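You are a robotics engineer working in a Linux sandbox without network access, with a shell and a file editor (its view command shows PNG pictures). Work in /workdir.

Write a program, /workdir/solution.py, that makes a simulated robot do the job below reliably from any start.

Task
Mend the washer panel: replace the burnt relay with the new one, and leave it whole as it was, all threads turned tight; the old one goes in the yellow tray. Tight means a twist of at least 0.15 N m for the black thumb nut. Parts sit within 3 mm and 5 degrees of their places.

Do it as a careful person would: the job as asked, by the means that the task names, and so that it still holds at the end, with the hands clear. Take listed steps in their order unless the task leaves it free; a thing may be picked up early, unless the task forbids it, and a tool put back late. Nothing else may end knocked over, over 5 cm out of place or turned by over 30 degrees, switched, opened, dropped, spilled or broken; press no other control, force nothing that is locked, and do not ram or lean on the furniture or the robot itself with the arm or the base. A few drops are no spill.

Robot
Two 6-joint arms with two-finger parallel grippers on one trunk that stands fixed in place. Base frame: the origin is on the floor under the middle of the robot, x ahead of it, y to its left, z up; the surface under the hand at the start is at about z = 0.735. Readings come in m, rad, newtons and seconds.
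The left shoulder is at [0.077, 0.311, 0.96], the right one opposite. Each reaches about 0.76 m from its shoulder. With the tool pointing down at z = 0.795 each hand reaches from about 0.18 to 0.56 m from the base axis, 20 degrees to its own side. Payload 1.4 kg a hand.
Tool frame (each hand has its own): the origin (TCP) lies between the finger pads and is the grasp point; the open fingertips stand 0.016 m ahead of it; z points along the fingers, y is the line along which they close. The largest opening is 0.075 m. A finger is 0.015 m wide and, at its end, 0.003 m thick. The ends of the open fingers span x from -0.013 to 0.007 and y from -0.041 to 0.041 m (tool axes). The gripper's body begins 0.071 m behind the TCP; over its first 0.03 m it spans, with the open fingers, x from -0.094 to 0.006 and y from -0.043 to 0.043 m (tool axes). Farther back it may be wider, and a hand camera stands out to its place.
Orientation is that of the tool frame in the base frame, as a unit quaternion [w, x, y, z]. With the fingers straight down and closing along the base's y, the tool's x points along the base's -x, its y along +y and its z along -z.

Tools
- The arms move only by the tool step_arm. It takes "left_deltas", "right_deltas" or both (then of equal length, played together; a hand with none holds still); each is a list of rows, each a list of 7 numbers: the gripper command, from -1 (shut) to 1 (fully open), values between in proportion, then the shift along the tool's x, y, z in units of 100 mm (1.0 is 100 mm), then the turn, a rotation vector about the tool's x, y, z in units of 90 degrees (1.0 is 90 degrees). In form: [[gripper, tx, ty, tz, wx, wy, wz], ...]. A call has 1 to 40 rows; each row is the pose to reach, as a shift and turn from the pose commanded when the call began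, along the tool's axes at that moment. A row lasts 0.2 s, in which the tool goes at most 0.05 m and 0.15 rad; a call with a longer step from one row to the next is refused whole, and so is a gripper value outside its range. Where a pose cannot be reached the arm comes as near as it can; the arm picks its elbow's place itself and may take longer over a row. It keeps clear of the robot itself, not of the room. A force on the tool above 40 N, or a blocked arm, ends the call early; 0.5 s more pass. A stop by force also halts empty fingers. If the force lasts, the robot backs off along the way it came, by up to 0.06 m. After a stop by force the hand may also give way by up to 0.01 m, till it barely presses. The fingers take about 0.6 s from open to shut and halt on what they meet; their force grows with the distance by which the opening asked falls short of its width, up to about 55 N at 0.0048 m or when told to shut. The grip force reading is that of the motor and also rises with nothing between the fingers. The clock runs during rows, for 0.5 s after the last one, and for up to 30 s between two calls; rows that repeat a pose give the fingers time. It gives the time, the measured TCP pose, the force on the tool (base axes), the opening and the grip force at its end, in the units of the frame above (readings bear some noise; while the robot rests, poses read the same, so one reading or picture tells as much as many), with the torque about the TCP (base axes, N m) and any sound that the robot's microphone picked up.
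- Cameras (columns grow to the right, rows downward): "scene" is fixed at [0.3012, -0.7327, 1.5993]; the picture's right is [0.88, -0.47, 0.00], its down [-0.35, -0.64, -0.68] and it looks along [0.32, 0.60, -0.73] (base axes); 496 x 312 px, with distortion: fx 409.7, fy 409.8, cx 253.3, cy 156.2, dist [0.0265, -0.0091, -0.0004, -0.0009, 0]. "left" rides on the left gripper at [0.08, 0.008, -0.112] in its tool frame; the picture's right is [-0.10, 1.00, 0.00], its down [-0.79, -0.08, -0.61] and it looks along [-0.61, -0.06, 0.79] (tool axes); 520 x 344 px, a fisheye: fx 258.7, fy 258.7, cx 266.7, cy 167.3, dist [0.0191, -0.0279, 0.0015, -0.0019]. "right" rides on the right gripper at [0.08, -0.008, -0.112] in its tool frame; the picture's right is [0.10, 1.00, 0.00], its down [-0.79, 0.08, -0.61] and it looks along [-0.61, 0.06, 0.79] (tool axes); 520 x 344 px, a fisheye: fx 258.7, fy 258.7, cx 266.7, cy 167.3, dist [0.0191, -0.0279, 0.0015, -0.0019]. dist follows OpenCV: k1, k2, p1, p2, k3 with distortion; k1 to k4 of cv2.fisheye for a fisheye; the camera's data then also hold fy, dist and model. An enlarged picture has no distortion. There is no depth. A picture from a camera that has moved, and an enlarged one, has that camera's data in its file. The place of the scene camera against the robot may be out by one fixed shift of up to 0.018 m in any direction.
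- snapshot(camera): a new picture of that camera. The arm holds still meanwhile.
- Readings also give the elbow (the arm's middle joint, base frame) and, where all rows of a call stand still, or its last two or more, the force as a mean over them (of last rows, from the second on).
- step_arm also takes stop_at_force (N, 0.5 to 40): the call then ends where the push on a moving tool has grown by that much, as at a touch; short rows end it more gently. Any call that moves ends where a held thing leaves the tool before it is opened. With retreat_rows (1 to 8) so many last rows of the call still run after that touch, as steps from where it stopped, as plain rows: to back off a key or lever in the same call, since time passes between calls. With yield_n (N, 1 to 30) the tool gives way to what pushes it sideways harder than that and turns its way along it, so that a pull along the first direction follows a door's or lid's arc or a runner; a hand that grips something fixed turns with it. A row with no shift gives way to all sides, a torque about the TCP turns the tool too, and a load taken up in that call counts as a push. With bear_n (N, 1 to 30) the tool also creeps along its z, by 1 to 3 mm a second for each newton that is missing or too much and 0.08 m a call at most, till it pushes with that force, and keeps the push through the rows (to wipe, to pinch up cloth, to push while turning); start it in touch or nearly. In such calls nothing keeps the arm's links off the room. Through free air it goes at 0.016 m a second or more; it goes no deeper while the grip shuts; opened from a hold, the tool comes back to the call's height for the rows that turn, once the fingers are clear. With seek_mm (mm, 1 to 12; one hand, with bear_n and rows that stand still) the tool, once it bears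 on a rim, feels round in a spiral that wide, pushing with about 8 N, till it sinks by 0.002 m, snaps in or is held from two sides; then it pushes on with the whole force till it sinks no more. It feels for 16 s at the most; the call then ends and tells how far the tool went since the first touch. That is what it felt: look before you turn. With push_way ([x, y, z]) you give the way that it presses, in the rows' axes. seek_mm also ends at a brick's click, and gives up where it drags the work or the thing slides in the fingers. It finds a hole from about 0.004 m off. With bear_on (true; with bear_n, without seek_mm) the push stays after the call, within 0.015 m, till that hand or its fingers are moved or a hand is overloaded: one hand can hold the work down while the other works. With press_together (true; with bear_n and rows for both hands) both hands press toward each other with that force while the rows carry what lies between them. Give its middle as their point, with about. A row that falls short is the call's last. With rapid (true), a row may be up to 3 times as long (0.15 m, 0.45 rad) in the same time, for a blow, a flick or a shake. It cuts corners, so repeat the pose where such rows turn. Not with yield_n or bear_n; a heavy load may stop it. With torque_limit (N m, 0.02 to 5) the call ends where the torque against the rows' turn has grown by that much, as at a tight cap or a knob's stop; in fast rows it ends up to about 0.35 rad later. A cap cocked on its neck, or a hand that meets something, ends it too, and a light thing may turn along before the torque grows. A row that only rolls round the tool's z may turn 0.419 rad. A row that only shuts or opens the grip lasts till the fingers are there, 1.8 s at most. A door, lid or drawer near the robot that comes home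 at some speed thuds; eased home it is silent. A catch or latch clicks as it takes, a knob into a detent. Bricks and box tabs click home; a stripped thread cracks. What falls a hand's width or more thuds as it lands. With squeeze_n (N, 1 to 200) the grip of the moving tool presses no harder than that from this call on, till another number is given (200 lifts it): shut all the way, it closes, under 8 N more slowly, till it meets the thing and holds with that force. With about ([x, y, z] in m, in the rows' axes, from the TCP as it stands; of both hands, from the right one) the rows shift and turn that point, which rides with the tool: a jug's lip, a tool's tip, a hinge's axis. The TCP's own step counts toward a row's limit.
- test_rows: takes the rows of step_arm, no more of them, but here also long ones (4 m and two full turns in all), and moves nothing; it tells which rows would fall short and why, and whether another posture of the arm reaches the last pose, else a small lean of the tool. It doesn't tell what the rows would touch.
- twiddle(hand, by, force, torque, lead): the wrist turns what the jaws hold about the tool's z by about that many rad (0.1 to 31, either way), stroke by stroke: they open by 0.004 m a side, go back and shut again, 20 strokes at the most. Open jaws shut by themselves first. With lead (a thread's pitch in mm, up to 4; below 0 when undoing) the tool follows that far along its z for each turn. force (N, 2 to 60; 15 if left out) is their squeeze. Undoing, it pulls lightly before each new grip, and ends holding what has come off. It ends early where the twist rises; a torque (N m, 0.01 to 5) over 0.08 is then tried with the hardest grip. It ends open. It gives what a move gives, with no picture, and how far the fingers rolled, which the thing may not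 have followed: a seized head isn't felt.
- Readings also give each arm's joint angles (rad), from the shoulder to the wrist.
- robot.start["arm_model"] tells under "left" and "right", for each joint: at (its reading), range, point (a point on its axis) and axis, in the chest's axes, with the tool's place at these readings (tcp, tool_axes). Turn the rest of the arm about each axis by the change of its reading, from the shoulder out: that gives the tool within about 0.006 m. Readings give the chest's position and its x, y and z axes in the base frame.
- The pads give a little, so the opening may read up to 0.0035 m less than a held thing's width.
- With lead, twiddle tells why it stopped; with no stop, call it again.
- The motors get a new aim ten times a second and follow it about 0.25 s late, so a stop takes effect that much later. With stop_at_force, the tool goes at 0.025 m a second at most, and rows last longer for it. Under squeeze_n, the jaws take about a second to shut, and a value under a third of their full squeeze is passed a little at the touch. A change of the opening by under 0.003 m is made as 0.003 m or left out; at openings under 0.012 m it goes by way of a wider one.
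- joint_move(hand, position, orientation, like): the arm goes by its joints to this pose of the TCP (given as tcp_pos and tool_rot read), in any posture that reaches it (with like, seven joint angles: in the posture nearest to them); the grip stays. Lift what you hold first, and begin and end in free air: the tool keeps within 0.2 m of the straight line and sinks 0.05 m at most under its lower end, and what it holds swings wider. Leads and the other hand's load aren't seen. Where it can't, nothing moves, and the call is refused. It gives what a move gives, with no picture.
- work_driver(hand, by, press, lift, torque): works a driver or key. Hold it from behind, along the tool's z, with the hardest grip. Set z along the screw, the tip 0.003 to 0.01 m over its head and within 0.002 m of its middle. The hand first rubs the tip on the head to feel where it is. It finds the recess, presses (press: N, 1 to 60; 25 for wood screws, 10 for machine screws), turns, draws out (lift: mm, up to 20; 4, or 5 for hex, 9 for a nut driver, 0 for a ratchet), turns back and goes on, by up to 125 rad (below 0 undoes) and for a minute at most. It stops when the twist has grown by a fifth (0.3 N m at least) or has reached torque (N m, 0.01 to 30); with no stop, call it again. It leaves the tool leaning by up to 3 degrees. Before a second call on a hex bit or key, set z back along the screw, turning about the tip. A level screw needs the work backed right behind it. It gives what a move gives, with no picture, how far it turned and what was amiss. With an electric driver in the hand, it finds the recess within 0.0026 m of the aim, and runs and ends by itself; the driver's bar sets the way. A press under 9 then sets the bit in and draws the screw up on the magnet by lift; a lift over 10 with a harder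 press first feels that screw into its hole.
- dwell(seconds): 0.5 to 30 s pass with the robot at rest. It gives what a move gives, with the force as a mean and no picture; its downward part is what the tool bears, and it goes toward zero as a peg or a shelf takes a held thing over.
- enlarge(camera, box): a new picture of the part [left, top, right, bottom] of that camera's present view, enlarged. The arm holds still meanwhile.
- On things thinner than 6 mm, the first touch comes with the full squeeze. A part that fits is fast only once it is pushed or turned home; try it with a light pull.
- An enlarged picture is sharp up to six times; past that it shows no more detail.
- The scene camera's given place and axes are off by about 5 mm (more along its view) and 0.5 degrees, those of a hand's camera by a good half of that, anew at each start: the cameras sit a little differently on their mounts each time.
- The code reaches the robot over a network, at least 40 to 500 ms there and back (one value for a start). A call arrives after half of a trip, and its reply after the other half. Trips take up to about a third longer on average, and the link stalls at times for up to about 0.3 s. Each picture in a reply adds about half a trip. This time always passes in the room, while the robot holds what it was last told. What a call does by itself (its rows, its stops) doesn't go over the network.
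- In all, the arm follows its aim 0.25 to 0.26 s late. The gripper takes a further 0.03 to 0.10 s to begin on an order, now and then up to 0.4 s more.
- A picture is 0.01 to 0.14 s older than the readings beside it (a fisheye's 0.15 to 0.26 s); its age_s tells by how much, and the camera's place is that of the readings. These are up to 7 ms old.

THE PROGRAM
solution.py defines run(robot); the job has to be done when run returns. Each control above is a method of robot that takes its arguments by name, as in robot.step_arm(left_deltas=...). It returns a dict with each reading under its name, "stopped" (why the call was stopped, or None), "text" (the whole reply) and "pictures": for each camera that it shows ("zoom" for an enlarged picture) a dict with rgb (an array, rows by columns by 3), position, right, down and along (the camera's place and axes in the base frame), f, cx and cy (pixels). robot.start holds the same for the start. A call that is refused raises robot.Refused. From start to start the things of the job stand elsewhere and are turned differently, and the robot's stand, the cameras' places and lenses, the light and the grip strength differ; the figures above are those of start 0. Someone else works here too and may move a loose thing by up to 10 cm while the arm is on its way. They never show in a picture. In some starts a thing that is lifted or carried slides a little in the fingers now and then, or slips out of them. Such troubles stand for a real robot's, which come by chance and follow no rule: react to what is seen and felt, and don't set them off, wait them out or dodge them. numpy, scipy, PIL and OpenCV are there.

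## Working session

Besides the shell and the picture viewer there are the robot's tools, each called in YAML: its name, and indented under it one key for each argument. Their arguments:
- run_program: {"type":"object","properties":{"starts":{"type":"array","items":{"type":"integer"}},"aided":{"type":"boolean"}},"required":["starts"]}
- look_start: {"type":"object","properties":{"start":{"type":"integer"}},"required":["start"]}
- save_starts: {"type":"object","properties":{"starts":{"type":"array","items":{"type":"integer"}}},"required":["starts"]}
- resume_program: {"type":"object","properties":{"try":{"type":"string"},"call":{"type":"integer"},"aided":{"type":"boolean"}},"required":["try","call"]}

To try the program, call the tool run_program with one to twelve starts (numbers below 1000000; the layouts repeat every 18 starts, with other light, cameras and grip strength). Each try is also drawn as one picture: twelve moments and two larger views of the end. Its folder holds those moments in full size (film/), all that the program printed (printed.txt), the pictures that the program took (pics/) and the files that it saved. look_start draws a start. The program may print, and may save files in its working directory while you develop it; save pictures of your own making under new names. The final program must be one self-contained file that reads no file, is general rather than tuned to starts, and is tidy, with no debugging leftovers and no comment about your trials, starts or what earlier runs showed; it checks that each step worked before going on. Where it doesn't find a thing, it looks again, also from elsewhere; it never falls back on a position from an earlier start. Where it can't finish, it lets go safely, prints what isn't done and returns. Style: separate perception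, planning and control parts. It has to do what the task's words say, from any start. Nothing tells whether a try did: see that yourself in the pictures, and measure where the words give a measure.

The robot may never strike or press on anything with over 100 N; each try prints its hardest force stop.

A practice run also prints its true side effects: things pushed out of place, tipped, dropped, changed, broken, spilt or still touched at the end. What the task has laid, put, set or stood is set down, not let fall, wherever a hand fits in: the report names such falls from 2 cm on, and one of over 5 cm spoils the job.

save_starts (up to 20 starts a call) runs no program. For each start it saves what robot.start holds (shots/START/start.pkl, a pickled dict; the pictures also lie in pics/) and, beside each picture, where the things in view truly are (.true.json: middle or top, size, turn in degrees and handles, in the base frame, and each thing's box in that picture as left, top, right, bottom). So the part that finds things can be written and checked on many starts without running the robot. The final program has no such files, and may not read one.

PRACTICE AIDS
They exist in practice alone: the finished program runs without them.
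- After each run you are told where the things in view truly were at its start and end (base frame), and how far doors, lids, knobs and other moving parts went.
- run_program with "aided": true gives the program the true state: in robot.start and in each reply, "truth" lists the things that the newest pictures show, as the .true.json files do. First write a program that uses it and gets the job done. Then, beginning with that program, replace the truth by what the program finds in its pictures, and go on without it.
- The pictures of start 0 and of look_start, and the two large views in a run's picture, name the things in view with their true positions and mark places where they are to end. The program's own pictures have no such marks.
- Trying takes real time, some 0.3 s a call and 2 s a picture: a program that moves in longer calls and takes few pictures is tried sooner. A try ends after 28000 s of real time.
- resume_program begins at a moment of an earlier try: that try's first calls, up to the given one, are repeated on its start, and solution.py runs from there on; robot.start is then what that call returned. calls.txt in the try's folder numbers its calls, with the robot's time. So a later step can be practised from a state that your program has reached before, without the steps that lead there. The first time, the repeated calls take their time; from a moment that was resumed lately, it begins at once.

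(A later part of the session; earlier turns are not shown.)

```bash
cd /workdir; cat src/a_head.py src/b_shapes.py src/d_scene.py
```

```text
"""Mend the washer panel: take it apart, swap the relay and put it together again.

Places are in the kit board's frame: the origin lies on the bench under the middle of the
panel, x points away from the robot, y to its left and z up. The hand cameras give each
hand's true pose in that frame by matching the edges of a shape model of the kit.
"""
import copy
import itertools

import cv2
import numpy as np
from scipy.ndimage import gaussian_filter1d, maximum_filter
from scipy.signal import fftconvolve
from scipy.spatial import ConvexHull
from scipy.spatial.transform import Rotation

MM = 0.001
DEG = np.pi / 180
UP = np.array([0.0, 0.0, 1.0])


class Trouble(Exception):
    """A step did not work."""


# ======================================================================================
# Geometry
# ======================================================================================

def rotation(vector):
    return Rotation.from_rotvec(vector).as_matrix()


def turn_of(matrix):
    return Rotation.from_matrix(matrix).as_rotvec()


def pose(matrix=None, place=None):
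    T = np.eye(4)
    if matrix is not None:
        T[:3, :3] = matrix
    if place is not None:
        T[:3, 3] = place
    return T


def inverse(T):
    return pose(T[:3, :3].T, -T[:3, :3].T @ T[:3, 3])


def carry(T, points):
    return np.asarray(points) @ T[:3, :3].T + T[:3, 3]


def twist(x):
    return pose(rotation(x[3:]), x[:3])


def upright(place, yaw=0.0):
    return pose(rotation(UP * yaw), place)


def shifted(T, by):
    return pose(T[:3, :3], T[:3, 3] + by)


def at_height(T, z):
    return shifted(T, UP * (z - T[2, 3]))


def nudged(T, x):
    """T moved by x[:3] and turned about its own origin by x[3:], both in the outer axes."""
    return pose(rotation(x[3:]) @ T[:3, :3], T[:3, 3] + x[:3])


def gap(target, T):
    """The nudge that takes T to the target."""
    return np.r_[target[:3, 3] - T[:3, 3], turn_of(target[:3, :3] @ T[:3, :3].T)]


def swivelled(T, centre, angle):
    """T turned about the upright line through a point."""
    return upright(centre, angle) @ pose(None, -np.array(centre)) @ T


def level(angle):
    return np.array([np.cos(angle), np.sin(angle), 0.0])


def yaw_of(T):
    return np.arctan2(T[1, 0] - T[0, 1], T[0, 0] + T[1, 1])


def tilt_of(T):
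    return np.arccos(np.clip(T[2, 2], -1, 1))


def wrap(angle, period=2 * np.pi):
    return (angle + period / 2) % period - period / 2


def skew(v):
    return np.array([[0, -v[2], v[1]], [v[2], 0, -v[0]], [-v[1], v[0], 0]])


def squared(matrix):
    u, _, vt = np.linalg.svd(matrix)
    return u @ vt


# ======================================================================================
# Shapes of the kit and the gripper (mm)
# ======================================================================================

class Solid:
    """A convex lump of one colour. The edges of a dull one are not matched; a shiny one's may have any colour."""

    def __init__(self, corners, colour, dull=False, shiny=False):
        self.points = np.array(corners, float) * MM
        self.colour = np.array(colour, float)
        self.dull, self.shiny = dull, shiny
        hull = ConvexHull(self.points)
        planes, face = np.unique(np.round(hull.equations, 7) + 0.0, axis=0, return_inverse=True)
        self.normals, self.offsets = planes[:, :3], planes[:, 3]
        self.edges = np.array([
            [*np.delete(triangle, k), face[i], face[j]]
            for i, triangle in enumerate(hull.simplices)
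            for k, j in enumerate(hull.neighbors[i])
            if i < j and self.normals[face[i]] @ self.normals[face[j]] < 0.9999])
        self.crease = (self.normals[self.edges[:, 2]] * self.normals[self.edges[:, 3]]).sum(1) < 0.8

    def moved(self, T):
        other = copy.copy(self)
        other.points = carry(T, self.points)
        other.normals = self.normals @ T[:3, :3].T
        other.offsets = self.offsets - other.normals @ T[:3, 3]
        return other

    def distance(self, points):
        """A lower bound of each point's distance; below zero inside."""
        return (points @ self.normals.T + self.offsets).max(-1)

    def frame(self):
        """Points along the edges."""
        a, b = self.points[self.edges[:, 0]], self.points[self.edges[:, 1]]
        return np.vstack([a + (b - a) * s for s in np.linspace(0, 1, 9)])


def placed(solids, T):
    return [solid.moved(T) for solid in solids]


def box(xs, ys, zs, colour, **more):
    return Solid([(x, y, z) for x in xs for y in ys for z in zs], colour, **more)


def drum(x, y, rings, colour, sides=32, **more):
    angles = np.arange(sides) * 2 * np.pi / sides
    return Solid([(x + r * np.cos(a), y + r * np.sin(a), z) for r, z in rings for a in angles], colour, **more)


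def tray_wall(half_length, outside, side):
    """Corners of a wall with rounded ends: along it, across it and up."""
    return np.array([(end * (half_length - inset - a), side * (outside - inset - b), z) for end in (-1, 1)
                     for z, inset in ((0, 0.7), (21, 0)) for a, b in ((4.6, 0), (1.4, 1.4), (3.1, 2.6))])


MAT = (125, 132, 150)
BLACK = (35, 35, 38)
BROWN = (150, 108, 72)
STEEL = (190, 193, 198)
YELLOW = (225, 190, 40)
BUTTONS = (40, 25, 10, -5, -20, -35)
STUD_Y, SHAFT_Y, SOCKET_Y = 122, -66, 82

BOARD = [box((-80, 80), (-335, 335), (0, 8), (130, 95, 60), dull=True),
         box((-79, 79), (-334, 334), (8, 9), (140, 175, 215)),
         box((-25, 25), (200, 260), (9, 15), (235, 175, 200)),
         box((-76, -60), (175, 285), (9, 9.2), (225, 225, 220)),
         *[box((-20, 20), (136 * s, 150 * s), (9, 17), BROWN) for s in (-1, 1)],
         *[box((30 * r, 42 * r), (90 * s, 130 * s), (9, 17), BROWN) for r in (-1, 1) for s in (-1, 1)]]
HOUSING = [box((-28.8, 28.8), (-135, 135), (9, 11), BLACK),
           *[box((26.3 * s, 28.8 * s), (-135, 135), (9, 21), BLACK) for s in (-1, 1)],
           *[box((-28.8, 28.8), (132.5 * s, 135 * s), (9, 21), BLACK) for s in (-1, 1)],
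           box((-22.6, 22.6), (-115.1, 115.1), (15.4, 17), (15, 135, 75)),
           box((-20.55, 20.55), (-113, 113), (17, 17.1), (200, 198, 192)),
           box((-10.9, 10.9), (SOCKET_Y - 13.4, SOCKET_Y + 13.4), (17, 24.4), (190, 182, 132)),
           box((-2, 17.8), (-21.5, 5.4), (17, 38.7), (52, 50, 50)),
           *[box((-19.5, -10.5), (y - 4.5, y + 4.5), (17, 21.9), BLACK) for y in BUTTONS],
           *[drum(-15, y, [(2.05, 20), (2.05, 39.5)], BLACK, sides=8) for y in BUTTONS],
           *[drum(0, y, [(6.3, 11), (6.3, 40)], BLACK, sides=16) for y in (STUD_Y, -STUD_Y)],
           *[drum(0, y, [(3, 40), (3, 56), (2, 57)], (140, 142, 146), sides=16) for y in (STUD_Y, -STUD_Y, SHAFT_Y)],
           *[drum(x, y, [(3.5, 17), (3.5, top)], BLACK, sides=8, dull=True)
             for x, y, top in ((9, 34, 28), (9, 19, 31), (12, -88, 29))],
           box((-7, 7), (SHAFT_Y - 7, SHAFT_Y + 7), (17, 24), STEEL, dull=True),
           drum(0, SHAFT_Y, [(4.5, 24), (4.5, 40)], STEEL, sides=8, dull=True),
           box((7, 20), (-109, -101), (17, 26), (130, 35, 40), dull=True),
           box((-16, -1), (-109, -101), (17, 26), (30, 70, 170), dull=True)]
FASCIA = [box((-29, 29), (-135, 135), (0, 24), (235, 237, 238)),
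          box((-4, 20), (-25, 9), (24, 24.2), (45, 42, 45)),
          *[drum(-15, y, [(4.5, 24), (4.5, 24.5)], (125, 155, 200)) for y in BUTTONS[:-1]],
          drum(-15, BUTTONS[-1], [(4.5, 24), (4.5, 24.5)], (205, 55, 50))]
HOOD = [box((-13.9, 13.9), (-16.45, 16.45), (0, 23), (240, 165, 35))]
RELAY_PINS = box((-4, 4), (-6, 6), (0, 2), BLACK, dull=True)
NEW_RELAY = [box((-7.8, 7.8), (-10.3, 10.3), (2.2, 17), (95, 56, 56)), RELAY_PINS]
OLD_RELAY = [box((-7.8, 7.8), (-10.3, 10.3), (2.2, 17), (48, 38, 40)), RELAY_PINS]
NUT = [drum(0, 0, [(12.4, 5), (12.4, 13), (10.5, 14)], BLACK), drum(0, 0, [(8, 0), (8, 5)], BLACK)]
KNOB = [drum(0, 0, [(16, 0), (16, 16.5), (14.5, 18)], (135, 136, 141), shiny=True)]
TRAY = [box((-38, 38), (-48, 48), (0, 3), YELLOW, dull=True),
        *[Solid(tray_wall(40.3, 50.5, s), YELLOW) for s in (-1, 1)],
        *[Solid(tray_wall(50.5, 40.3, s)[:, [1, 0, 2]], YELLOW) for s in (-1, 1)]]

FULL_OPENING = 0.075
FINGER_TIP = [(6.1, 0, 15.7), (6.1, 2, 15.7), (6.5, 0, 14.7), (6.5, 2.7, 14.7), (-5.5, 0, 16), (-5.5, 2, 16),
              (6, 0.3, -9), (4.7, 7.9, -9), (-29.7, 0.8, -9), (-29.7, 5, -9)]
FINGER_ROOT = [(6, 0.3, -9), (4.7, 7.9, -9), (-29.7, 0.8, -9), (-29.7, 5, -9),
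               (6, 3, -52), (6, 30, -52), (-72, 3, -52), (-72, 20, -52)]
FINGERS = {side: [Solid([(x, side * y, z) for x, y, z in corners], BLACK, dull=dull)
                  for corners, dull in ((FINGER_TIP, False), (FINGER_ROOT, True))] for side in (-1, 1)}
PALM = box((-94, 10), (-75, 75), (-110, -50), BLACK, dull=True)
WRIST = box((-76, 0), (-36, 36), (-260, -110), BLACK, dull=True)
FINGER_BALLS = [(0, 2, 2, 7), (-12, 3, -4, 7), (-2, 4, -14, 9), (-22, 4, -14, 8), (-4, 7, -32, 12), (-26, 6, -32, 12),
                (-46, 6, -34, 11), (-8, 11, -56, 16), (-36, 11, -56, 16), (-64, 10, -56, 16), (-90, 8, -58, 13)]
BODY_BALLS = [*[(x, y, -78, 16) for x in (-6, -44, -84) for y in (-30, 30)], (-88, 0, -96, 16),
              (-44, 0, -100, 31), (-44, 0, -132, 32), (80, 0, -115, 24), (45, 0, -120, 10), (10, 0, -120, 10)]


def gripper(opening):
    """The gripper's solids in the tool's frame."""
    return [PALM, WRIST] + [solid.moved(pose(None, [0, side * opening / 2, 0]))
                            for side, solids in FINGERS.items() for solid in solids]


# ======================================================================================
# Perception: what is where
# ======================================================================================

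class Part:
    """A loose thing. Its pose is in the board's frame, or in the tool's while a hand holds it.

    It looks the same after a turn by period, and the fingertips take it at the height hold.
    Home is its seat in the housing. Let down there, it first meets the seat at the height
    mouth, and it has gone in once it is lower than depth. Lengths are given in mm.
    It is fitted while it is in its seat, and fast while a push fit holds it there.
    """

    def __init__(self, name, solids, period, hold=0, squeeze=0, home=None, mouth=0, depth=0):
        self.name, self.solids, self.period, self.squeeze = name, solids, period, squeeze
        self.hold, self.mouth, self.depth = hold * MM, mouth * MM, depth * MM
        self.pose = self.home = None if home is None else upright(np.array(home) * MM)
        self.fitted, self.fast = home is not None, False
        self.hand = None
        self.size = np.ptp(np.vstack([solid.points for solid in solids]), axis=0)

    def where(self):
        return self.hand.tool @ self.pose if self.hand else self.pose


class View:
    """Pictures from one pose of a hand camera."""

    def __init__(self, arm, pictures):
        self.arm, self.pictures = arm, pictures

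    @property
    def board(self):
        """The board's frame in the camera's."""
        return self.arm.mount @ inverse(self.arm.tool)

    @property
    def up(self):
        return self.board[:3, 2]


class Scene:
    def __init__(self, arms):
        self.arms = arms
        self.housing = Part('housing', HOUSING, 2 * np.pi, home=(0, 0, 0))
        self.fascia = Part('fascia', FASCIA, 2 * np.pi, 8, 35, (0, 0, 21), 36, 22.5)
        self.knob = Part('knob', KNOB, 0, 7, 50, (0, SHAFT_Y, 45), 57, 48.5)
        self.left_nut = Part('left nut', NUT, 0, 7, 30, (0, STUD_Y, 45), 57, 54)
        self.right_nut = Part('right nut', NUT, 0, 7, 30, (0, -STUD_Y, 45), 57, 54)
        self.hood = Part('hood', HOOD, np.pi, 11, 18, (0, SOCKET_Y, 17), 24.5, 18.5)
        self.old_relay = Part('burnt relay', OLD_RELAY, np.pi, 10, 50, (0, SOCKET_Y, 19), 24)
        self.new_relay = Part('new relay', NEW_RELAY, np.pi, 10, 50, (0, SOCKET_Y, 19), 24, 21.3)
        self.new_relay.pose, self.new_relay.fitted = None, False
        self.knob.fast = self.old_relay.fast = True
        self.tray = Part('tray', TRAY, np.pi)
        self.parts = [self.housing, self.fascia, self.knob, self.left_nut, self.right_nut, self.hood,
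                      self.old_relay, self.new_relay, self.tray]

    def seat(self, part):
        return self.housing.pose @ part.home

    def solids(self, without=()):
        """The solids of the parts whose poses are known."""
        return [solid for part in self.parts if part not in without and part.pose is not None
                for solid in placed(part.solids, part.where())]

    def backdrop(self, view, without=(), board=BOARD):
        """The hands, the board and all parts but some, in the camera's frame."""
        hands = [solid for arm in self.arms for solid in placed(gripper(arm.opening), arm.tool)]
        return placed(hands + board + self.solids(without), view.board)

    def floor(self, place, part):
        """The height of what a loose part would stand on at a place."""
        bases = [self.fascia] * self.fascia.fitted + [self.tray] * (self.tray.pose is not None and part is not self.tray)
        solids = BOARD + [base.solids[0].moved(base.pose) for base in bases]
        tops = [solid.points[:, 2].max() for solid in solids]
        return max([0.0] + [top for solid, top in zip(solids, tops) if solid.distance(np.r_[place[:2], top]) < 1e-6])

    def lose(self, part):
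        """A part is no longer where it was taken to be; the search for it will begin below that place."""
        part.fitted = False
        part.pose = upright([*part.pose[:2, 3], self.floor(part.pose[:3, 3], part)], yaw_of(part.pose))

    # ---- where the hand is

    def look(self, arm, aim, halves):
        """Take pictures about a place and learn from them where the hand is."""
        arm.settle()
        aim = carry(arm.mount @ inverse(arm.tool), aim)
        view = View(arm, [arm.picture(aim, half) for half in halves])
        view.placed = self.place_hand(view)
        return view

    def panel(self):
        """The housing has some play in its nest, and the fascia on its pins."""
        return [self.housing] + [self.fascia] * self.fascia.fitted

    def match_board(self, view, guess, place, turn, reaches, step=7.0):
        """Match the board and the panel on it, from a guess that may be off by so much."""
        panel = self.panel()
        return fit_shape(view.pictures, BOARD, guess, self.backdrop(view, panel, []), view.up, [place] * 3 + [turn] * 3,
                         reaches, view.arm.tool, step, [placed(part.solids, part.home) for part in panel])

    def place_hand(self, view):
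        place, turn = view.arm.calibration.doubt()
        best = self.match_board(view, view.board, 3 * place, 3 * turn, (10, 6, 4, 3))
        if best.share < 0.7:
            marks = BOARD + [solid for part in self.panel() for solid in placed(part.solids, part.home)]
            tilt, roll = np.arange(-9, 9.1, 0.75) * DEG, np.arange(-8, 8.1, 2) * DEG
            other = self.best_of(view, sweep(view.pictures[0], marks, [view.board], self.backdrop(view, self.panel(), []),
                                             view.up, pose(None, [0, 0.03, -0.06]), [0, 0, 0, tilt, tilt, roll], keep=4))
            if other.share > max(0.6, best.share + 0.1) and other.count > 150:
                best = other
                view.arm.calibration.loosen()
        return self.adopt(view, best)

    def best_of(self, view, guesses):
        """The best match of the board from rough guesses."""
        wide, matches = View(view.arm, view.pictures[:1]), []
        for guess in guesses:
            rough = self.match_board(wide, guess, 0.02, 0.1, (16, 12, 8, 6), 10)
            matches.append(self.match_board(view, rough.pose, 0.01, 0.05, (7, 4, 3)))
        return max(matches, key=lambda match: match.share * np.sqrt(match.count))

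    def adopt(self, view, match):
        """Correct the poses of the hand and the panel by a match of the board, if it is a good one."""
        if match.share < 0.55 or match.count < 100:
            return False
        arm, before = view.arm, self.housing.pose
        seen, spread = inverse(match.pose) @ arm.mount, match.spread[:6, :6]
        axes = np.kron(np.eye(2), seen[:3, :3])
        arm.calibration.learn(seen, axes @ spread @ axes.T)
        slides = match.slides + match.spread[6:, :6] @ np.linalg.solve(spread, axes.T @ gap(seen, arm.tool))
        for part, slide in zip(self.panel(), slid(slides)):
            part.pose = slide @ part.home
        for part in self.parts:
            if part.fitted and part not in self.panel():
                part.pose = self.housing.pose @ inverse(before) @ part.pose
        return True

    def find_board(self, arm, aim):
        """Find the panel with nothing but a rough idea of where the board lies."""
        arm.settle()
        view = View(arm, [arm.picture(carry(arm.mount @ inverse(arm.tool), aim), 165)])
        spots = self.candidates(self.fascia, view, np.zeros(3), 0.3, np.arange(-12, 12.1, 3) * DEG, 3, 0.021, self.parts)
        for spot in spots:
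            trial, before = spot @ inverse(self.fascia.pose), arm.calibration.base
            arm.calibration.base = inverse(trial) @ before
            match = self.best_of(view, [view.board @ pose(None, [0, y * MM, 0]) for y in (0, -10, 10, -20, 20, -35, 35)])
            if match.share > 0.65 and match.count > 200:
                return self.adopt(view, match)
            arm.calibration.base = before
        return False

    @staticmethod
    def mount_camera(arm):
        """Find the fingers in the picture, to know just where the camera sits on the hand."""
        picture = arm.picture(arm.mount[:3, 3], 85)
        solids, shifts = gripper(arm.opening), np.arange(-9, 9.1, 1) * MM
        guess = sweep(picture, solids, [arm.mount], [], UP, pose(), [shifts, shifts, shifts[::2], 0, 0, 0], step=5)[0]
        match = fit_shape([picture], solids, guess, [], UP, [0.005] * 3 + [0.002, 0.0005, 0.004], step=3)
        if match.share > 0.6:
            arm.mount = match.pose
        return match.share > 0.6

    # ---- where a part is

    def measure(self, part, view, T, freedom, reaches=(10, 6, 4, 3)):
        """Match a part near the pose T; the result is in the board's frame."""
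        board = view.board
        match = fit_shape(view.pictures[::-1], part.solids, board @ T, self.backdrop(view, [part]), view.up,
                          freedom, reaches, step=4.0)
        match.pose = inverse(board) @ match.pose
        return match

    def refit(self, part, view, freedom):
        """Correct the pose of a held part, which may have slid in the fingers."""
        match = self.measure(part, view, part.where(), freedom)
        if match.share < 0.75:
            board, slides = view.board, np.arange(-9, 9.1, 1.5) * MM
            guess = sweep(view.pictures[-1], part.solids, [board @ part.where()], self.backdrop(view, [part]), view.up,
                          board @ part.hand.tool, [slides, 0, slides, 0, np.arange(-20, 21, 2.5) * DEG, 0], blur=4)[0]
            other = self.measure(part, view, inverse(board) @ guess, freedom)
            match = other if other.share > match.share + 0.15 else match
        if match.share > 0.5 and match.count > 15:
            part.pose = inverse(part.hand.tool) @ match.pose
            return True
        return False

    def offset(self, part, view):
        """How far a part on the panel is from its seat, as a nudge; None if it is not seen there."""
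        seat, matches = self.seat(part), []
        for rise in (0, 3 * MM, 6 * MM):
            matches.append(self.measure(part, view, shifted(seat, UP * rise),
                                        [0.6 * MM, 0.6 * MM, 3 * MM, 0.03, 0.03, 0.02 if part.period else 1e-5]))
        best = max(matches, key=lambda match: match.share)
        return gap(best.pose, seat) if best.share > 0.5 and best.count > 15 else None

    def candidates(self, part, view, centre, radius, yaws, keep, floor, without):
        """Poses at which a patch of the part's colour and outline shows that nothing else accounts for."""
        picture, others = view.pictures[0], self.backdrop(view, without)
        cell, body = max(1.2 * MM, part.size[1] / 100), part.solids[0]
        marks = np.arange(-radius, radius, cell)
        grid = np.stack(np.meshgrid(centre[0] + marks, centre[1] + marks, [floor + part.size[2]], indexing='ij'), -1)[:, :, 0]
        points = carry(view.board, grid)
        pixels = picture.pixels(points)
        shown = ((pixels > 0) & (pixels < picture.size - 1)).all(2) & (points[..., 2] > 0.03)
        seen = picture.colours(pixels) * white_balance(picture, others, view.up)
        if body.shiny:
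            score = circles(seen, 0.47 * part.size[0] / cell) * shown
            turn = np.zeros(score.shape)
        else:
            _, which, normal = cast(others, picture.rays(pixels.reshape(-1, 2)))
            usual = likeness(seen, shade(others, which, normal, view.up).reshape(seen.shape))
            alike = shown * likeness(seen, body.colour)
            score, turn = blobs(np.float32(alike / (alike + cv2.dilate(usual, np.ones((3, 3))) + 0.2)),
                                body.points[:, :2] / cell, yaws)
        return [upright(grid[at] - UP * part.size[2], turn[at]) for at in peaks(score, keep)]

    def spot(self, part, view, centre, radius):
        """Find a loose part that stands within a radius of a place."""
        floor, gains = self.floor(centre, part), white_balance(view.pictures[0], self.backdrop(view), view.up)
        yaws = (0 if part.pose is None else yaw_of(part.pose)) + np.arange(-90, 90, 5) * DEG * (part.period > 0)
        mark, best = 0.6, None
        for T in self.candidates(part, view, centre, radius + part.size[1], np.unique(yaws), 4, floor, [part]):
            aim = carry(view.board @ T, UP * part.size[2] / 2)
            half = int(view.arm.camera_data['f'] * (part.size[1] * 0.7 + 0.012) / np.linalg.norm(aim))
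            close = View(view.arm, [view.arm.picture(aim, max(half, 35))] if half < 130 else view.pictures[:1])
            match = self.stand(part, close, T)
            if match.count > 25 and match.share > mark and self.colour_fits(part, close, match.pose, gains):
                mark, best = match.share, self.same_way_round(part, close, match.pose)
                if mark > 0.7:
                    break
        if best is not None:
            part.pose = best
        return best is not None

    def stand(self, part, view, T):
        """The best match of a part that shows about where it would at T, on whatever lies there."""
        picture, board, others = view.pictures[0], view.board, self.backdrop(view, [part])
        sight = T[:3, 3] + UP * part.size[2] - inverse(board)[:3, 3]
        blur, small = max(2.5, MM * picture.f / np.linalg.norm(sight)), part.size[1] < FULL_OPENING
        shifts = (np.arange(-9, 10) if small else np.arange(-16, 17)) * 1.5 * MM
        turns = np.arange(-90, 90, 15) * DEG if part.period and small else [0]
        matches = []
        for height in {self.floor(T[:3, 3] + 0.01 * level(k * np.pi / 2), part) for k in range(4)}:
            guess = board @ shifted(T, sight * (height - T[2, 3]) / sight[2])
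            guess = sweep(picture, part.solids, [guess @ upright([0, 0, 0], turn) for turn in turns], others, view.up,
                          guess, [shifts, shifts, 0, 0, 0, np.array([0, -5, 5]) * DEG if part.period else 0], step=2 * blur, blur=blur)[0]
            matches.append(self.measure(part, view, inverse(board) @ guess,
                                        [0.004, 0.004, 0.0005, 0.002, 0.002, 0.1 if part.period else 1e-5], (14, 9, 6, 5)))
        grounded = [abs(match.pose[2, 3] - self.floor(match.pose[:3, 3], part)) < 3 * MM for match in matches]
        return matches[np.argmax([match.share for match in matches] + 0.15 * np.array(grounded))]

    def colour_fits(self, part, view, T, gains):
        """Whether what shows of a part at T has its colour, in the light or in the shade."""
        picture, body = view.pictures[0], part.solids[0]
        top = body.frame() * [1, 1, 0]
        points = carry(view.board @ T, np.vstack([top * s + UP * body.points[:, 2].max() for s in (0.4, 0.6, 0.8)]))
        pixels = picture.pixels(points)
        shown = cast(self.backdrop(view, [part]), picture.rays(pixels))[0] > points[:, 2]
        if body.shiny or not shown.any():
            return body.shiny
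        seen = picture.colours(pixels[None])[0][shown] * gains
        return np.median(np.maximum(likeness(seen, body.colour), likeness(seen, 0.7 * body.colour))) > 0.1

    def same_way_round(self, part, view, T):
        """Of a part's two look-alike poses, the one that its print or its last pose tells."""
        if part is self.new_relay:
            flip = not lettering_upright(view.pictures[-1], view.board @ T, part.size[2])
        else:
            flip = part.period == np.pi and part.pose is not None and abs(yaw_of(inverse(part.pose) @ T)) > np.pi / 2
        return upright(T[:3, 3], yaw_of(T) + np.pi * flip)
```

```bash
cd /workdir; cat dev/job.py; sed -n 1,200p dev/core.py; cat /tmp/c.py /tmp/v.py; cat tools/last.sh; ls -d 0* | tail -20
```

```text
from core import *
import core,traceback
def _off(r,a,k,pre):
    if not pre: print('     offset',a[1].name,None if r[0] is None else mm(r[0]),f's={LASTM[0].share:.2f}',true_pose(a[1].name,a[1].pose[:3,3]))
core._wrap(Scene,'offset',_off)
def _say(name):
    def post(r,a,k,pre):
        if not pre:
            p=[x for x in a if isinstance(x,Part)];arm=[x for x in a if isinstance(x,Arm)]
            print(f' [{SPY[0].n}] {name}',p[0].name if p else '',r[0] if isinstance(r[0],(bool,np.bool_)) else '',*(['o',arm[0].opening] if arm else []),*(['F',arm[0].force] if name=='press' else []),*([mm(p[0].where()[:3,3]),true_pose(p[0].name,p[0].where()[:3,3])] if p and p[0].pose is not None else []),flush=True)
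    core._wrap(Hands,name,post)
for n in('close','pull','lift_out','let_go','lower','push_home','tighten','press','spin'): _say(n)
def succeeds(self,action,*arguments):
    try: action(*arguments)
    except (Trouble,self.robot.Refused) as t:
        print(f'!!! [{SPY[0].n}] Trouble: {t} in',[f.name for f in traceback.extract_tb(t.__traceback__) if f.name!='g'][1:],flush=True)
        TROUBLES.append(t);dump(self.hands,f't{len(TROUBLES)}');save(SPY[0])
        if len(TROUBLES)>=LIMIT[0]: raise SystemExit
        return False
    return True
TROUBLES=[];LIMIT=[6]
Job.succeeds=succeeds
def drive(robot,ck=None,first=0,last=99,pre=None):
    job=Job.__new__(Job)
    if ck: H=load(robot,ck)
    else:
        spy=Spy(robot);H=Hands(spy);attach(robot,H,0)
    job.robot=robot;job.hands=H;job.scene,job.left,job.right=H.scene,H.left,H.right
    try:
        if pre: pre(job)
        for i,(name,*step) in list(enumerate(job.steps()))[first:last+1]:
            print('######',i,name,flush=True)
            if not job.attempt(*step): print('FAILED');break
            dump(H,str(i+1))
        else: print('DONE with',len(TROUBLES),'troubles')
    except SystemExit: print('GAVE UP')
    finally: save(SPY[0])
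import glob,pickle,time,sys,os
for _f in sorted(glob.glob('/workdir/src/[a-z]_*.py')):
    exec(compile(open(_f).read(),_f,'exec'))
np.set_printoptions(precision=4,suppress=True,linewidth=170)
class Spy:
    """counts calls and logs replies"""
    def __init__(s,robot,n=0): s._r=robot;s.start=robot.start;s.Refused=robot.Refused;s.n=n;s.log=[];s.arms={}
    def __getattr__(s,k):
        f=getattr(s._r,k)
        def g(**kw):
            r=f(**kw);s.n+=1
            ex={a:b for a,b in r.items() if not (a.startswith(('left_','right_','chest')) or a in('text','pictures','time_s','stopped','truth') or a=='stops so far' or a.startswith('stopped in') or 'joints allow' in a or 'times; it has' in a)}
            if ex or r['stopped']: print(f'   [{s.n}] {k}:',r['stopped'],ex)
            e=dict(n=s.n,kind=k,kw=kw,r={a:b for a,b in r.items() if a!='text'})
            if k=='enlarge' and kw['camera'] in s.arms:
                a=s.arms[kw['camera']];e.update(q=a.q,qc=a.command,opening=a.opening,mount=a.mount,tool=a.tool if a.calibration else None)
            s.log.append(e)
            return r
        return g
def checkpoint(spy,name,state):
    rs=[(a,a.robot,a.reply) for a in spy.arms.values()]
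    for a,_,_ in rs: a.robot=None;a.reply=None
    pickle.dump((spy.n,spy.arms,state),open(f'ck_{name}.pkl','wb'))
    for a,r,p in rs: a.robot=r;a.reply=p
    print(f'== checkpoint {name} at call {spy.n}')
def restore(robot,path):
    n,arms,state=pickle.load(open(path,'rb'))
    spy=Spy(robot,n);spy.arms=arms
    for a in arms.values(): a.robot=spy
    return spy,arms,state
def save(spy): pickle.dump(spy.log,open('log.pkl','wb'))
def truth(robot,name): return [t for t in robot.start['truth'] if t['name']==name]
def tool_at(place,yaw,lean,point=(0,0,0.016)):
    R=rotation(UP*yaw)@rotation([0,-lean,0])@np.diag([-1.,1,-1])
    return pose(R,np.array(place)-R@point)
def draw(pic,infos,scale=2):
    im=cv2.resize(pic.rgb[...,::-1].astype(np.uint8),None,fx=scale,fy=scale,interpolation=cv2.INTER_CUBIC)
    for o in infos:
        if o['pic'] is not pic: continue
        for uv,d,q in zip(pic.pixels(o['X']),o['d'],o['q']):
            c=(0,255,0) if q>0 and abs(d)<1.3 else (0,0,255) if q>0 else (255,0,255)
            cv2.circle(im,tuple(int(round(((a+.5)*scale-.5)*16)) for a in uv),int(8*scale+4),c,-1,cv2.LINE_AA,4)
    return im
def render(pic,solids,up):
    u,v=np.meshgrid(np.arange(pic.size[0]),np.arange(pic.size[1]))
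    _,w,n=cast(solids,pic.rays(np.c_[u.ravel(),v.ravel()]))
    return shade(solids,w,n,up).reshape(*u.shape,3)[...,::-1].astype(np.uint8)
def ortho(pic,board,z,xr,yr,ppm=4,grid=10):
    ys=np.arange(yr[1],yr[0],-1/ppm);xs=np.arange(xr[1],xr[0],-1/ppm)
    Y,X=np.meshgrid(ys,xs)
    uv=pic.pixels(carry(board,np.stack([X,Y,np.full_like(X,z)],-1)/1000)).astype(np.float32)
    im=cv2.remap(np.ascontiguousarray(pic.rgb[...,::-1]).astype(np.uint8),uv[...,0],uv[...,1],cv2.INTER_CUBIC)
    if grid:
        ov=im.copy()
        gy=range(int(np.ceil(yr[0]/grid))*grid,int(yr[1])+1,grid);gx=range(int(np.ceil(xr[0]/grid))*grid,int(xr[1])+1,grid)
        for y in gy: c=int(round((yr[1]-y)*ppm));cv2.line(ov,(c,0),(c,im.shape[0]),(255,0,255),1)
        for x in gx: c=int(round((xr[1]-x)*ppm));cv2.line(ov,(0,c),(im.shape[1],c),(255,0,255),1)
        im=cv2.addWeighted(im,0.7,ov,0.3,0)
        for y in gy: cv2.putText(im,str(y),(int(round((yr[1]-y)*ppm))+1,10),0,0.35,(0,255,255),1)
        for x in gx: cv2.putText(im,str(x),(0,int(round((xr[1]-x)*ppm))-1),0,0.35,(0,255,255),1)
    return im
def tiles(ims,cols,path='/tmp/m.png'):
    h=max(i.shape[0] for i in ims);w=max(i.shape[1] for i in ims);ims=[np.pad(i,((0,h-i.shape[0]),(0,w-i.shape[1]),(0,0))) for i in ims]
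    while len(ims)%cols: ims.append(ims[0]*0)
    cv2.imwrite(path,np.vstack([np.hstack(ims[i:i+cols]) for i in range(0,len(ims),cols)]))
def radial(arm,p):
    d=np.array(p)-carry(arm.calibration.base,arm.chain.points[0]);return np.arctan2(d[1],d[0])
def mm(v): return (np.asarray(v)*1000).round(1)
def tr(reply,name,base):
    return [(mm(carry(base,t['centre'])).tolist(),t['yaw'],t.get('tilt')) for t in reply['truth'] if t['name']==name]
def about(T,c,angle,rise=0):
    return upright(np.array(c)+UP*rise,angle)@pose(None,-np.array(c))@T
def put_down(a,T,push=3):
    a.glide(shifted(T,[0,0,0.004]));q0=a.joints_for(T)
    a.play([a.lead([q0])[0]+a.bearing(q0,-UP*push*s,TIP) for s in(0.3,0.6,1,1)]+[q0])
def survey(sc,a,poses,aim,half=50):
    for T in poses:
        a.swing(a.joints_for(T));sc.look(a,halves=(150,));a.picture(carry(a.mount@inverse(a.tool),aim),half)
# ---------------- instrumentation
import functools
VERB=[1]
def _wrap(cls,name,post):
    f=getattr(cls,name);static=isinstance(cls.__dict__[name],staticmethod)
    def g(*a,**k):
        st=post(None,a,k,True)
        r=f(*a,**k);post((r,st),a,k,False);return r
    setattr(cls,name,staticmethod(g) if static else g)
SPY=[None]
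def _adopt(r,a,k,pre):
    sc,v,m=a
    if pre: return v.arm.tool
    print(f'  [{SPY[0].n if SPY[0] else 0}] look {v.arm.side[0]} n={m.count} s={m.share:.2f}',mm(gap(v.arm.tool,r[1])) if r[0] else 'LOST',mm(m.slides) if r[0] and np.abs(m.slides*np.tile([1,1,.12],len(m.slides)//3)).max()>.0011 else '')
_wrap(Scene,'adopt',_adopt)
def _refit(r,a,k,pre):
    sc,p,v=a[:3]
    if pre: return p.where()
    m=LASTM[0]
    if p.hand or VERB[0]>1 or not r[0] or np.abs(gap(p.where(),r[1])[:2]).max()>0.0006: print(f'     refit {p.name} n={m.count} s={m.share:.2f}',mm(gap(p.where(),r[1])),'at',mm(p.where()[:3,3]))
LASTM=[None]
def _measure(r,a,k,pre):
    if not pre:
        LASTM[0]=r[0]
_wrap(Scene,'measure',_measure);_wrap(Scene,'refit',_refit)
TN={'fascia':'white fascia','knob':'programme knob','left nut':'black thumb nut','right nut':'black thumb nut','hood':'amber splash hood','burnt relay':'burnt relay','new relay':'new relay','tray':'yellow tray','housing':'control panel housing'}
def true_pose(name,near=None):
    for e in SPY[0].log[::-1]:
        T=e['r'].get('truth')
        if T:
            b=[t for t in T if t['name']=='panel kit board'];c=[t for t in T if t['name']==TN[name]]
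            if b and c:
                B=inverse(upright([*b[0]['centre'][:2],0.735],(b[0]['yaw']+90)*DEG))
                L=[(mm(carry(B,t['centre'])-UP*t['size'][2]/2).round().tolist(),wrap(t['yaw']+90,360),t.get('tilt')) for t in c]
                return min(L,key=lambda l:np.linalg.norm(np.array(l[0])-mm(near))) if near is not None else L
            return None
def _spot(r,a,k,pre):
    if not pre:
        p=a[1];print(f'     spot {p.name}',r[0],(mm(p.pose[:3,3]),round(yaw_of(p.pose)/DEG)) if r[0] else '','true',true_pose(p.name,a[3]) if SPY[0] else '')
_wrap(Scene,'spot',_spot)
def _mount(r,a,k,pre):
    if pre: return a[0].mount
    print('  mount',a[0].side,r[0],mm(gap(inverse(r[1])@a[0].mount,np.eye(4))))
_wrap(Scene,'mount_camera',_mount)
def _trim(r,a,k,pre):
    if pre: return SPY[0].n,carry(a[1],a[2])-carry(a[0].tool,a[2])
    if SPY[0].n>r[1][0]: print('     trim',r[0],SPY[0].n-r[1][0],mm(r[1][1]),'->',mm(carry(a[1],a[2])-carry(a[0].tool,a[2])),mm(gap(a[1],a[0].tool)[3:]).round())
_wrap(Arm,'trim',_trim)
TRACE=[0];HH=[None]
def _play(r,a,k,pre):
    if not pre and TRACE[0]:
        arm=a[0];print(f'      [{SPY[0].n}] {arm.side[0]} F',arm.force,'lag',mm(arm.command-arm.q).round(),'o',arm.opening,*[(mm(p.where()[:3,3]).tolist(),true_pose(p.name,p.where()[:3,3])) for p in HH[0].scene.parts if p.hand is arm])
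_wrap(Arm,'play',_play)
def traced(cls,name):
    def post(r,a,k,pre): TRACE[0]+=1 if pre else -1
    _wrap(cls,name,post)
def overlay(pic,solids,others,up,scale=1):
    X,n,j,_=outline(pic,solids,others,up,5)
    if not len(X): return draw(pic,[],scale)
    d,q=find_edges(pic,pic.pixels(X),n,j,4)
    return draw(pic,[dict(pic=pic,X=X,d=d,q=q)],scale)
def dump(H,name):
    spy=SPY[0]
    for a in(H.left,H.right): a.robot=None
    pickle.dump((spy.n,H),open(f'ck_{name}.pkl','wb'))
    for a in(H.left,H.right): a.robot=spy
    print(f'== checkpoint {name} call {spy.n} t={max([e["r"].get("time_s",0) for e in spy.log]+[0])}',flush=True)
def attach(robot,H,n):
    spy=SPY[0]=Spy(robot,n);HH[0]=H
    for a in(H.left,H.right): a.robot=spy;spy.arms[a.side]=a
    return spy
def load(robot,path):
    n,H=pickle.load(open('/workdir/runs/'+path,'rb'));attach(robot,H,n);return H
def _look(r,a,k,pre):
    if not pre and SPY[0]:
        sc,arm=a[0],a[1]
        SPY[0].log[-1]['scene']=dict(n=len(r[0].pictures),aim=a[2],tools={x.side:(x.tool,x.opening,x.mount) for x in sc.arms},parts={p.name:(p.pose,p.hand.side if p.hand else None,p.fitted) for p in sc.parts})
_wrap(Scene,'look',_look)
class Still:
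    def __init__(s,side,tool,opening,mount): s.side,s.tool,s.opening,s.mount=side,tool,opening,mount
def views(run):
    """(call, scene, view, log entry) for each look of a run"""
    L=pickle.load(open(f'/workdir/runs/{run}/log.pkl','rb'));out={}
    for i,e in enumerate(L):
        if 'scene' in e:
            d=e['scene'];arms={k:Still(k,*v) for k,v in d['tools'].items()};sc=Scene(list(arms.values()))
            for p in sc.parts: p.pose,h,p.fitted=d['parts'][p.name];p.hand=arms.get(h)
            e['after']=[Picture(x['r']['pictures']['zoom']) for x in itertools.takewhile(lambda x:x['kind']=='enlarge',L[i+1:])]
            out[e['n']]=sc,View(arms[e['kw']['camera']],[Picture(x['r']['pictures']['zoom']) for x in L[i+1-d['n']:i+1]]),e
    return out
def respot(run,n,name,radius=0.03,show=None):
    """replay spot() on a logged look, with the logged close-ups"""
    V=views(run) if isinstance(run,str) else run
    sc,v,e=V[n];part=[p for p in sc.parts if p.name==name][0];centre=e['scene']['aim']
    floor,gains=sc.floor(centre,part),white_balance(v.pictures[0],sc.backdrop(v),v.up)
    yaws=(0 if part.pose is None else yaw_of(part.pose))+np.arange(-90,90,5)*DEG*(part.period>0)
    out=[]
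    for T in sc.candidates(part,v,centre,radius+part.size[1],np.unique(yaws),3,floor,[part]):
        aim=carry(v.board@T,UP*part.size[2]/2)
        pics=[p for p in e['after'] if np.linalg.norm(p.pixels(aim)-260)<120]
        close=View(v.arm,pics[:1] or v.pictures[:1]);m=sc.stand(part,close,T)
        print(n,name,'cand',mm(T[:3,3]),round(yaw_of(T)/DEG),'closeup' if pics else 'wide','->',mm(m.pose[:3,3]),round(yaw_of(m.pose)/DEG),m.count,round(m.share,2),sc.colour_fits(part,close,m.pose,gains),gains.round(2))
        out.append(overlay(close.pictures[0],placed(part.solids,close.board@m.pose),sc.backdrop(close,[part]),v.up))
    return [v.pictures[0].rgb[...,::-1].astype(np.uint8)]+out
import sys;sys.path.insert(0,'/workdir/dev')
from core import *
run,a,b=sys.argv[1],int(sys.argv[2]),int(sys.argv[3]);name=sys.argv[4] if len(sys.argv)>4 else None
L=pickle.load(open(f'/workdir/runs/{run}/log.pkl','rb'))
for e in L:
    if a<=e['n']<=b and e['kind']=='step_arm':
        r=e['r'];k=[x for x in e['kw'] if x.endswith('deltas')][0];s=k.split('_')[0];rows=np.array(e['kw'][k])
        T=[t for t in r.get('truth',[]) if t['name']==name]
        print(e['n'],s[0],len(rows),'last',(rows[-1,1:4]*100).round().astype(int),'t',round(r['time_s'],1),'tcp',mm(r[s+'_tcp_pos']).round().astype(int),'q',np.array(r[s+'_joint angles'])[JOINTS].round(2),'F',np.array(r[s+'_ft_force']).round().astype(int),'o',r[s+'_opening'],(r['stopped'] or '')[:20],r.get('heard',''),*[(mm(t['centre']).astype(int).tolist(),t['tilt']) for t in T])
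import sys;sys.path.insert(0,'/workdir/dev')
from core import *
run=sys.argv[1];V=views(run);ims=[]
for arg in sys.argv[2:]:
    n,name,*k=arg.split(':');sc,v,e=V[int(n)];p=[p for p in sc.parts if p.name==name][0]
    if p.pose is None: p.pose=upright([0,-.255,.009])
    S=placed(p.solids,v.board@p.where())
    ims.append(overlay(v.pictures[int(k[0]) if k else -1],S,sc.backdrop(v,[p]),v.up))
tiles(ims,min(4,len(ims)))
#!/bin/bash
# last.sh [run] [width]
r=${1:-$(ls -d /workdir/runs/* | tail -1 | xargs basename)}
grep -v '^  File\|^    [a-z~^]\|^ *[~^]\|^Traceback\|^###### result\|^== check' /workdir/runs/$r/printed.txt | cut -c1-${2:-170}ls: cannot access '0*': No such file or directory
```

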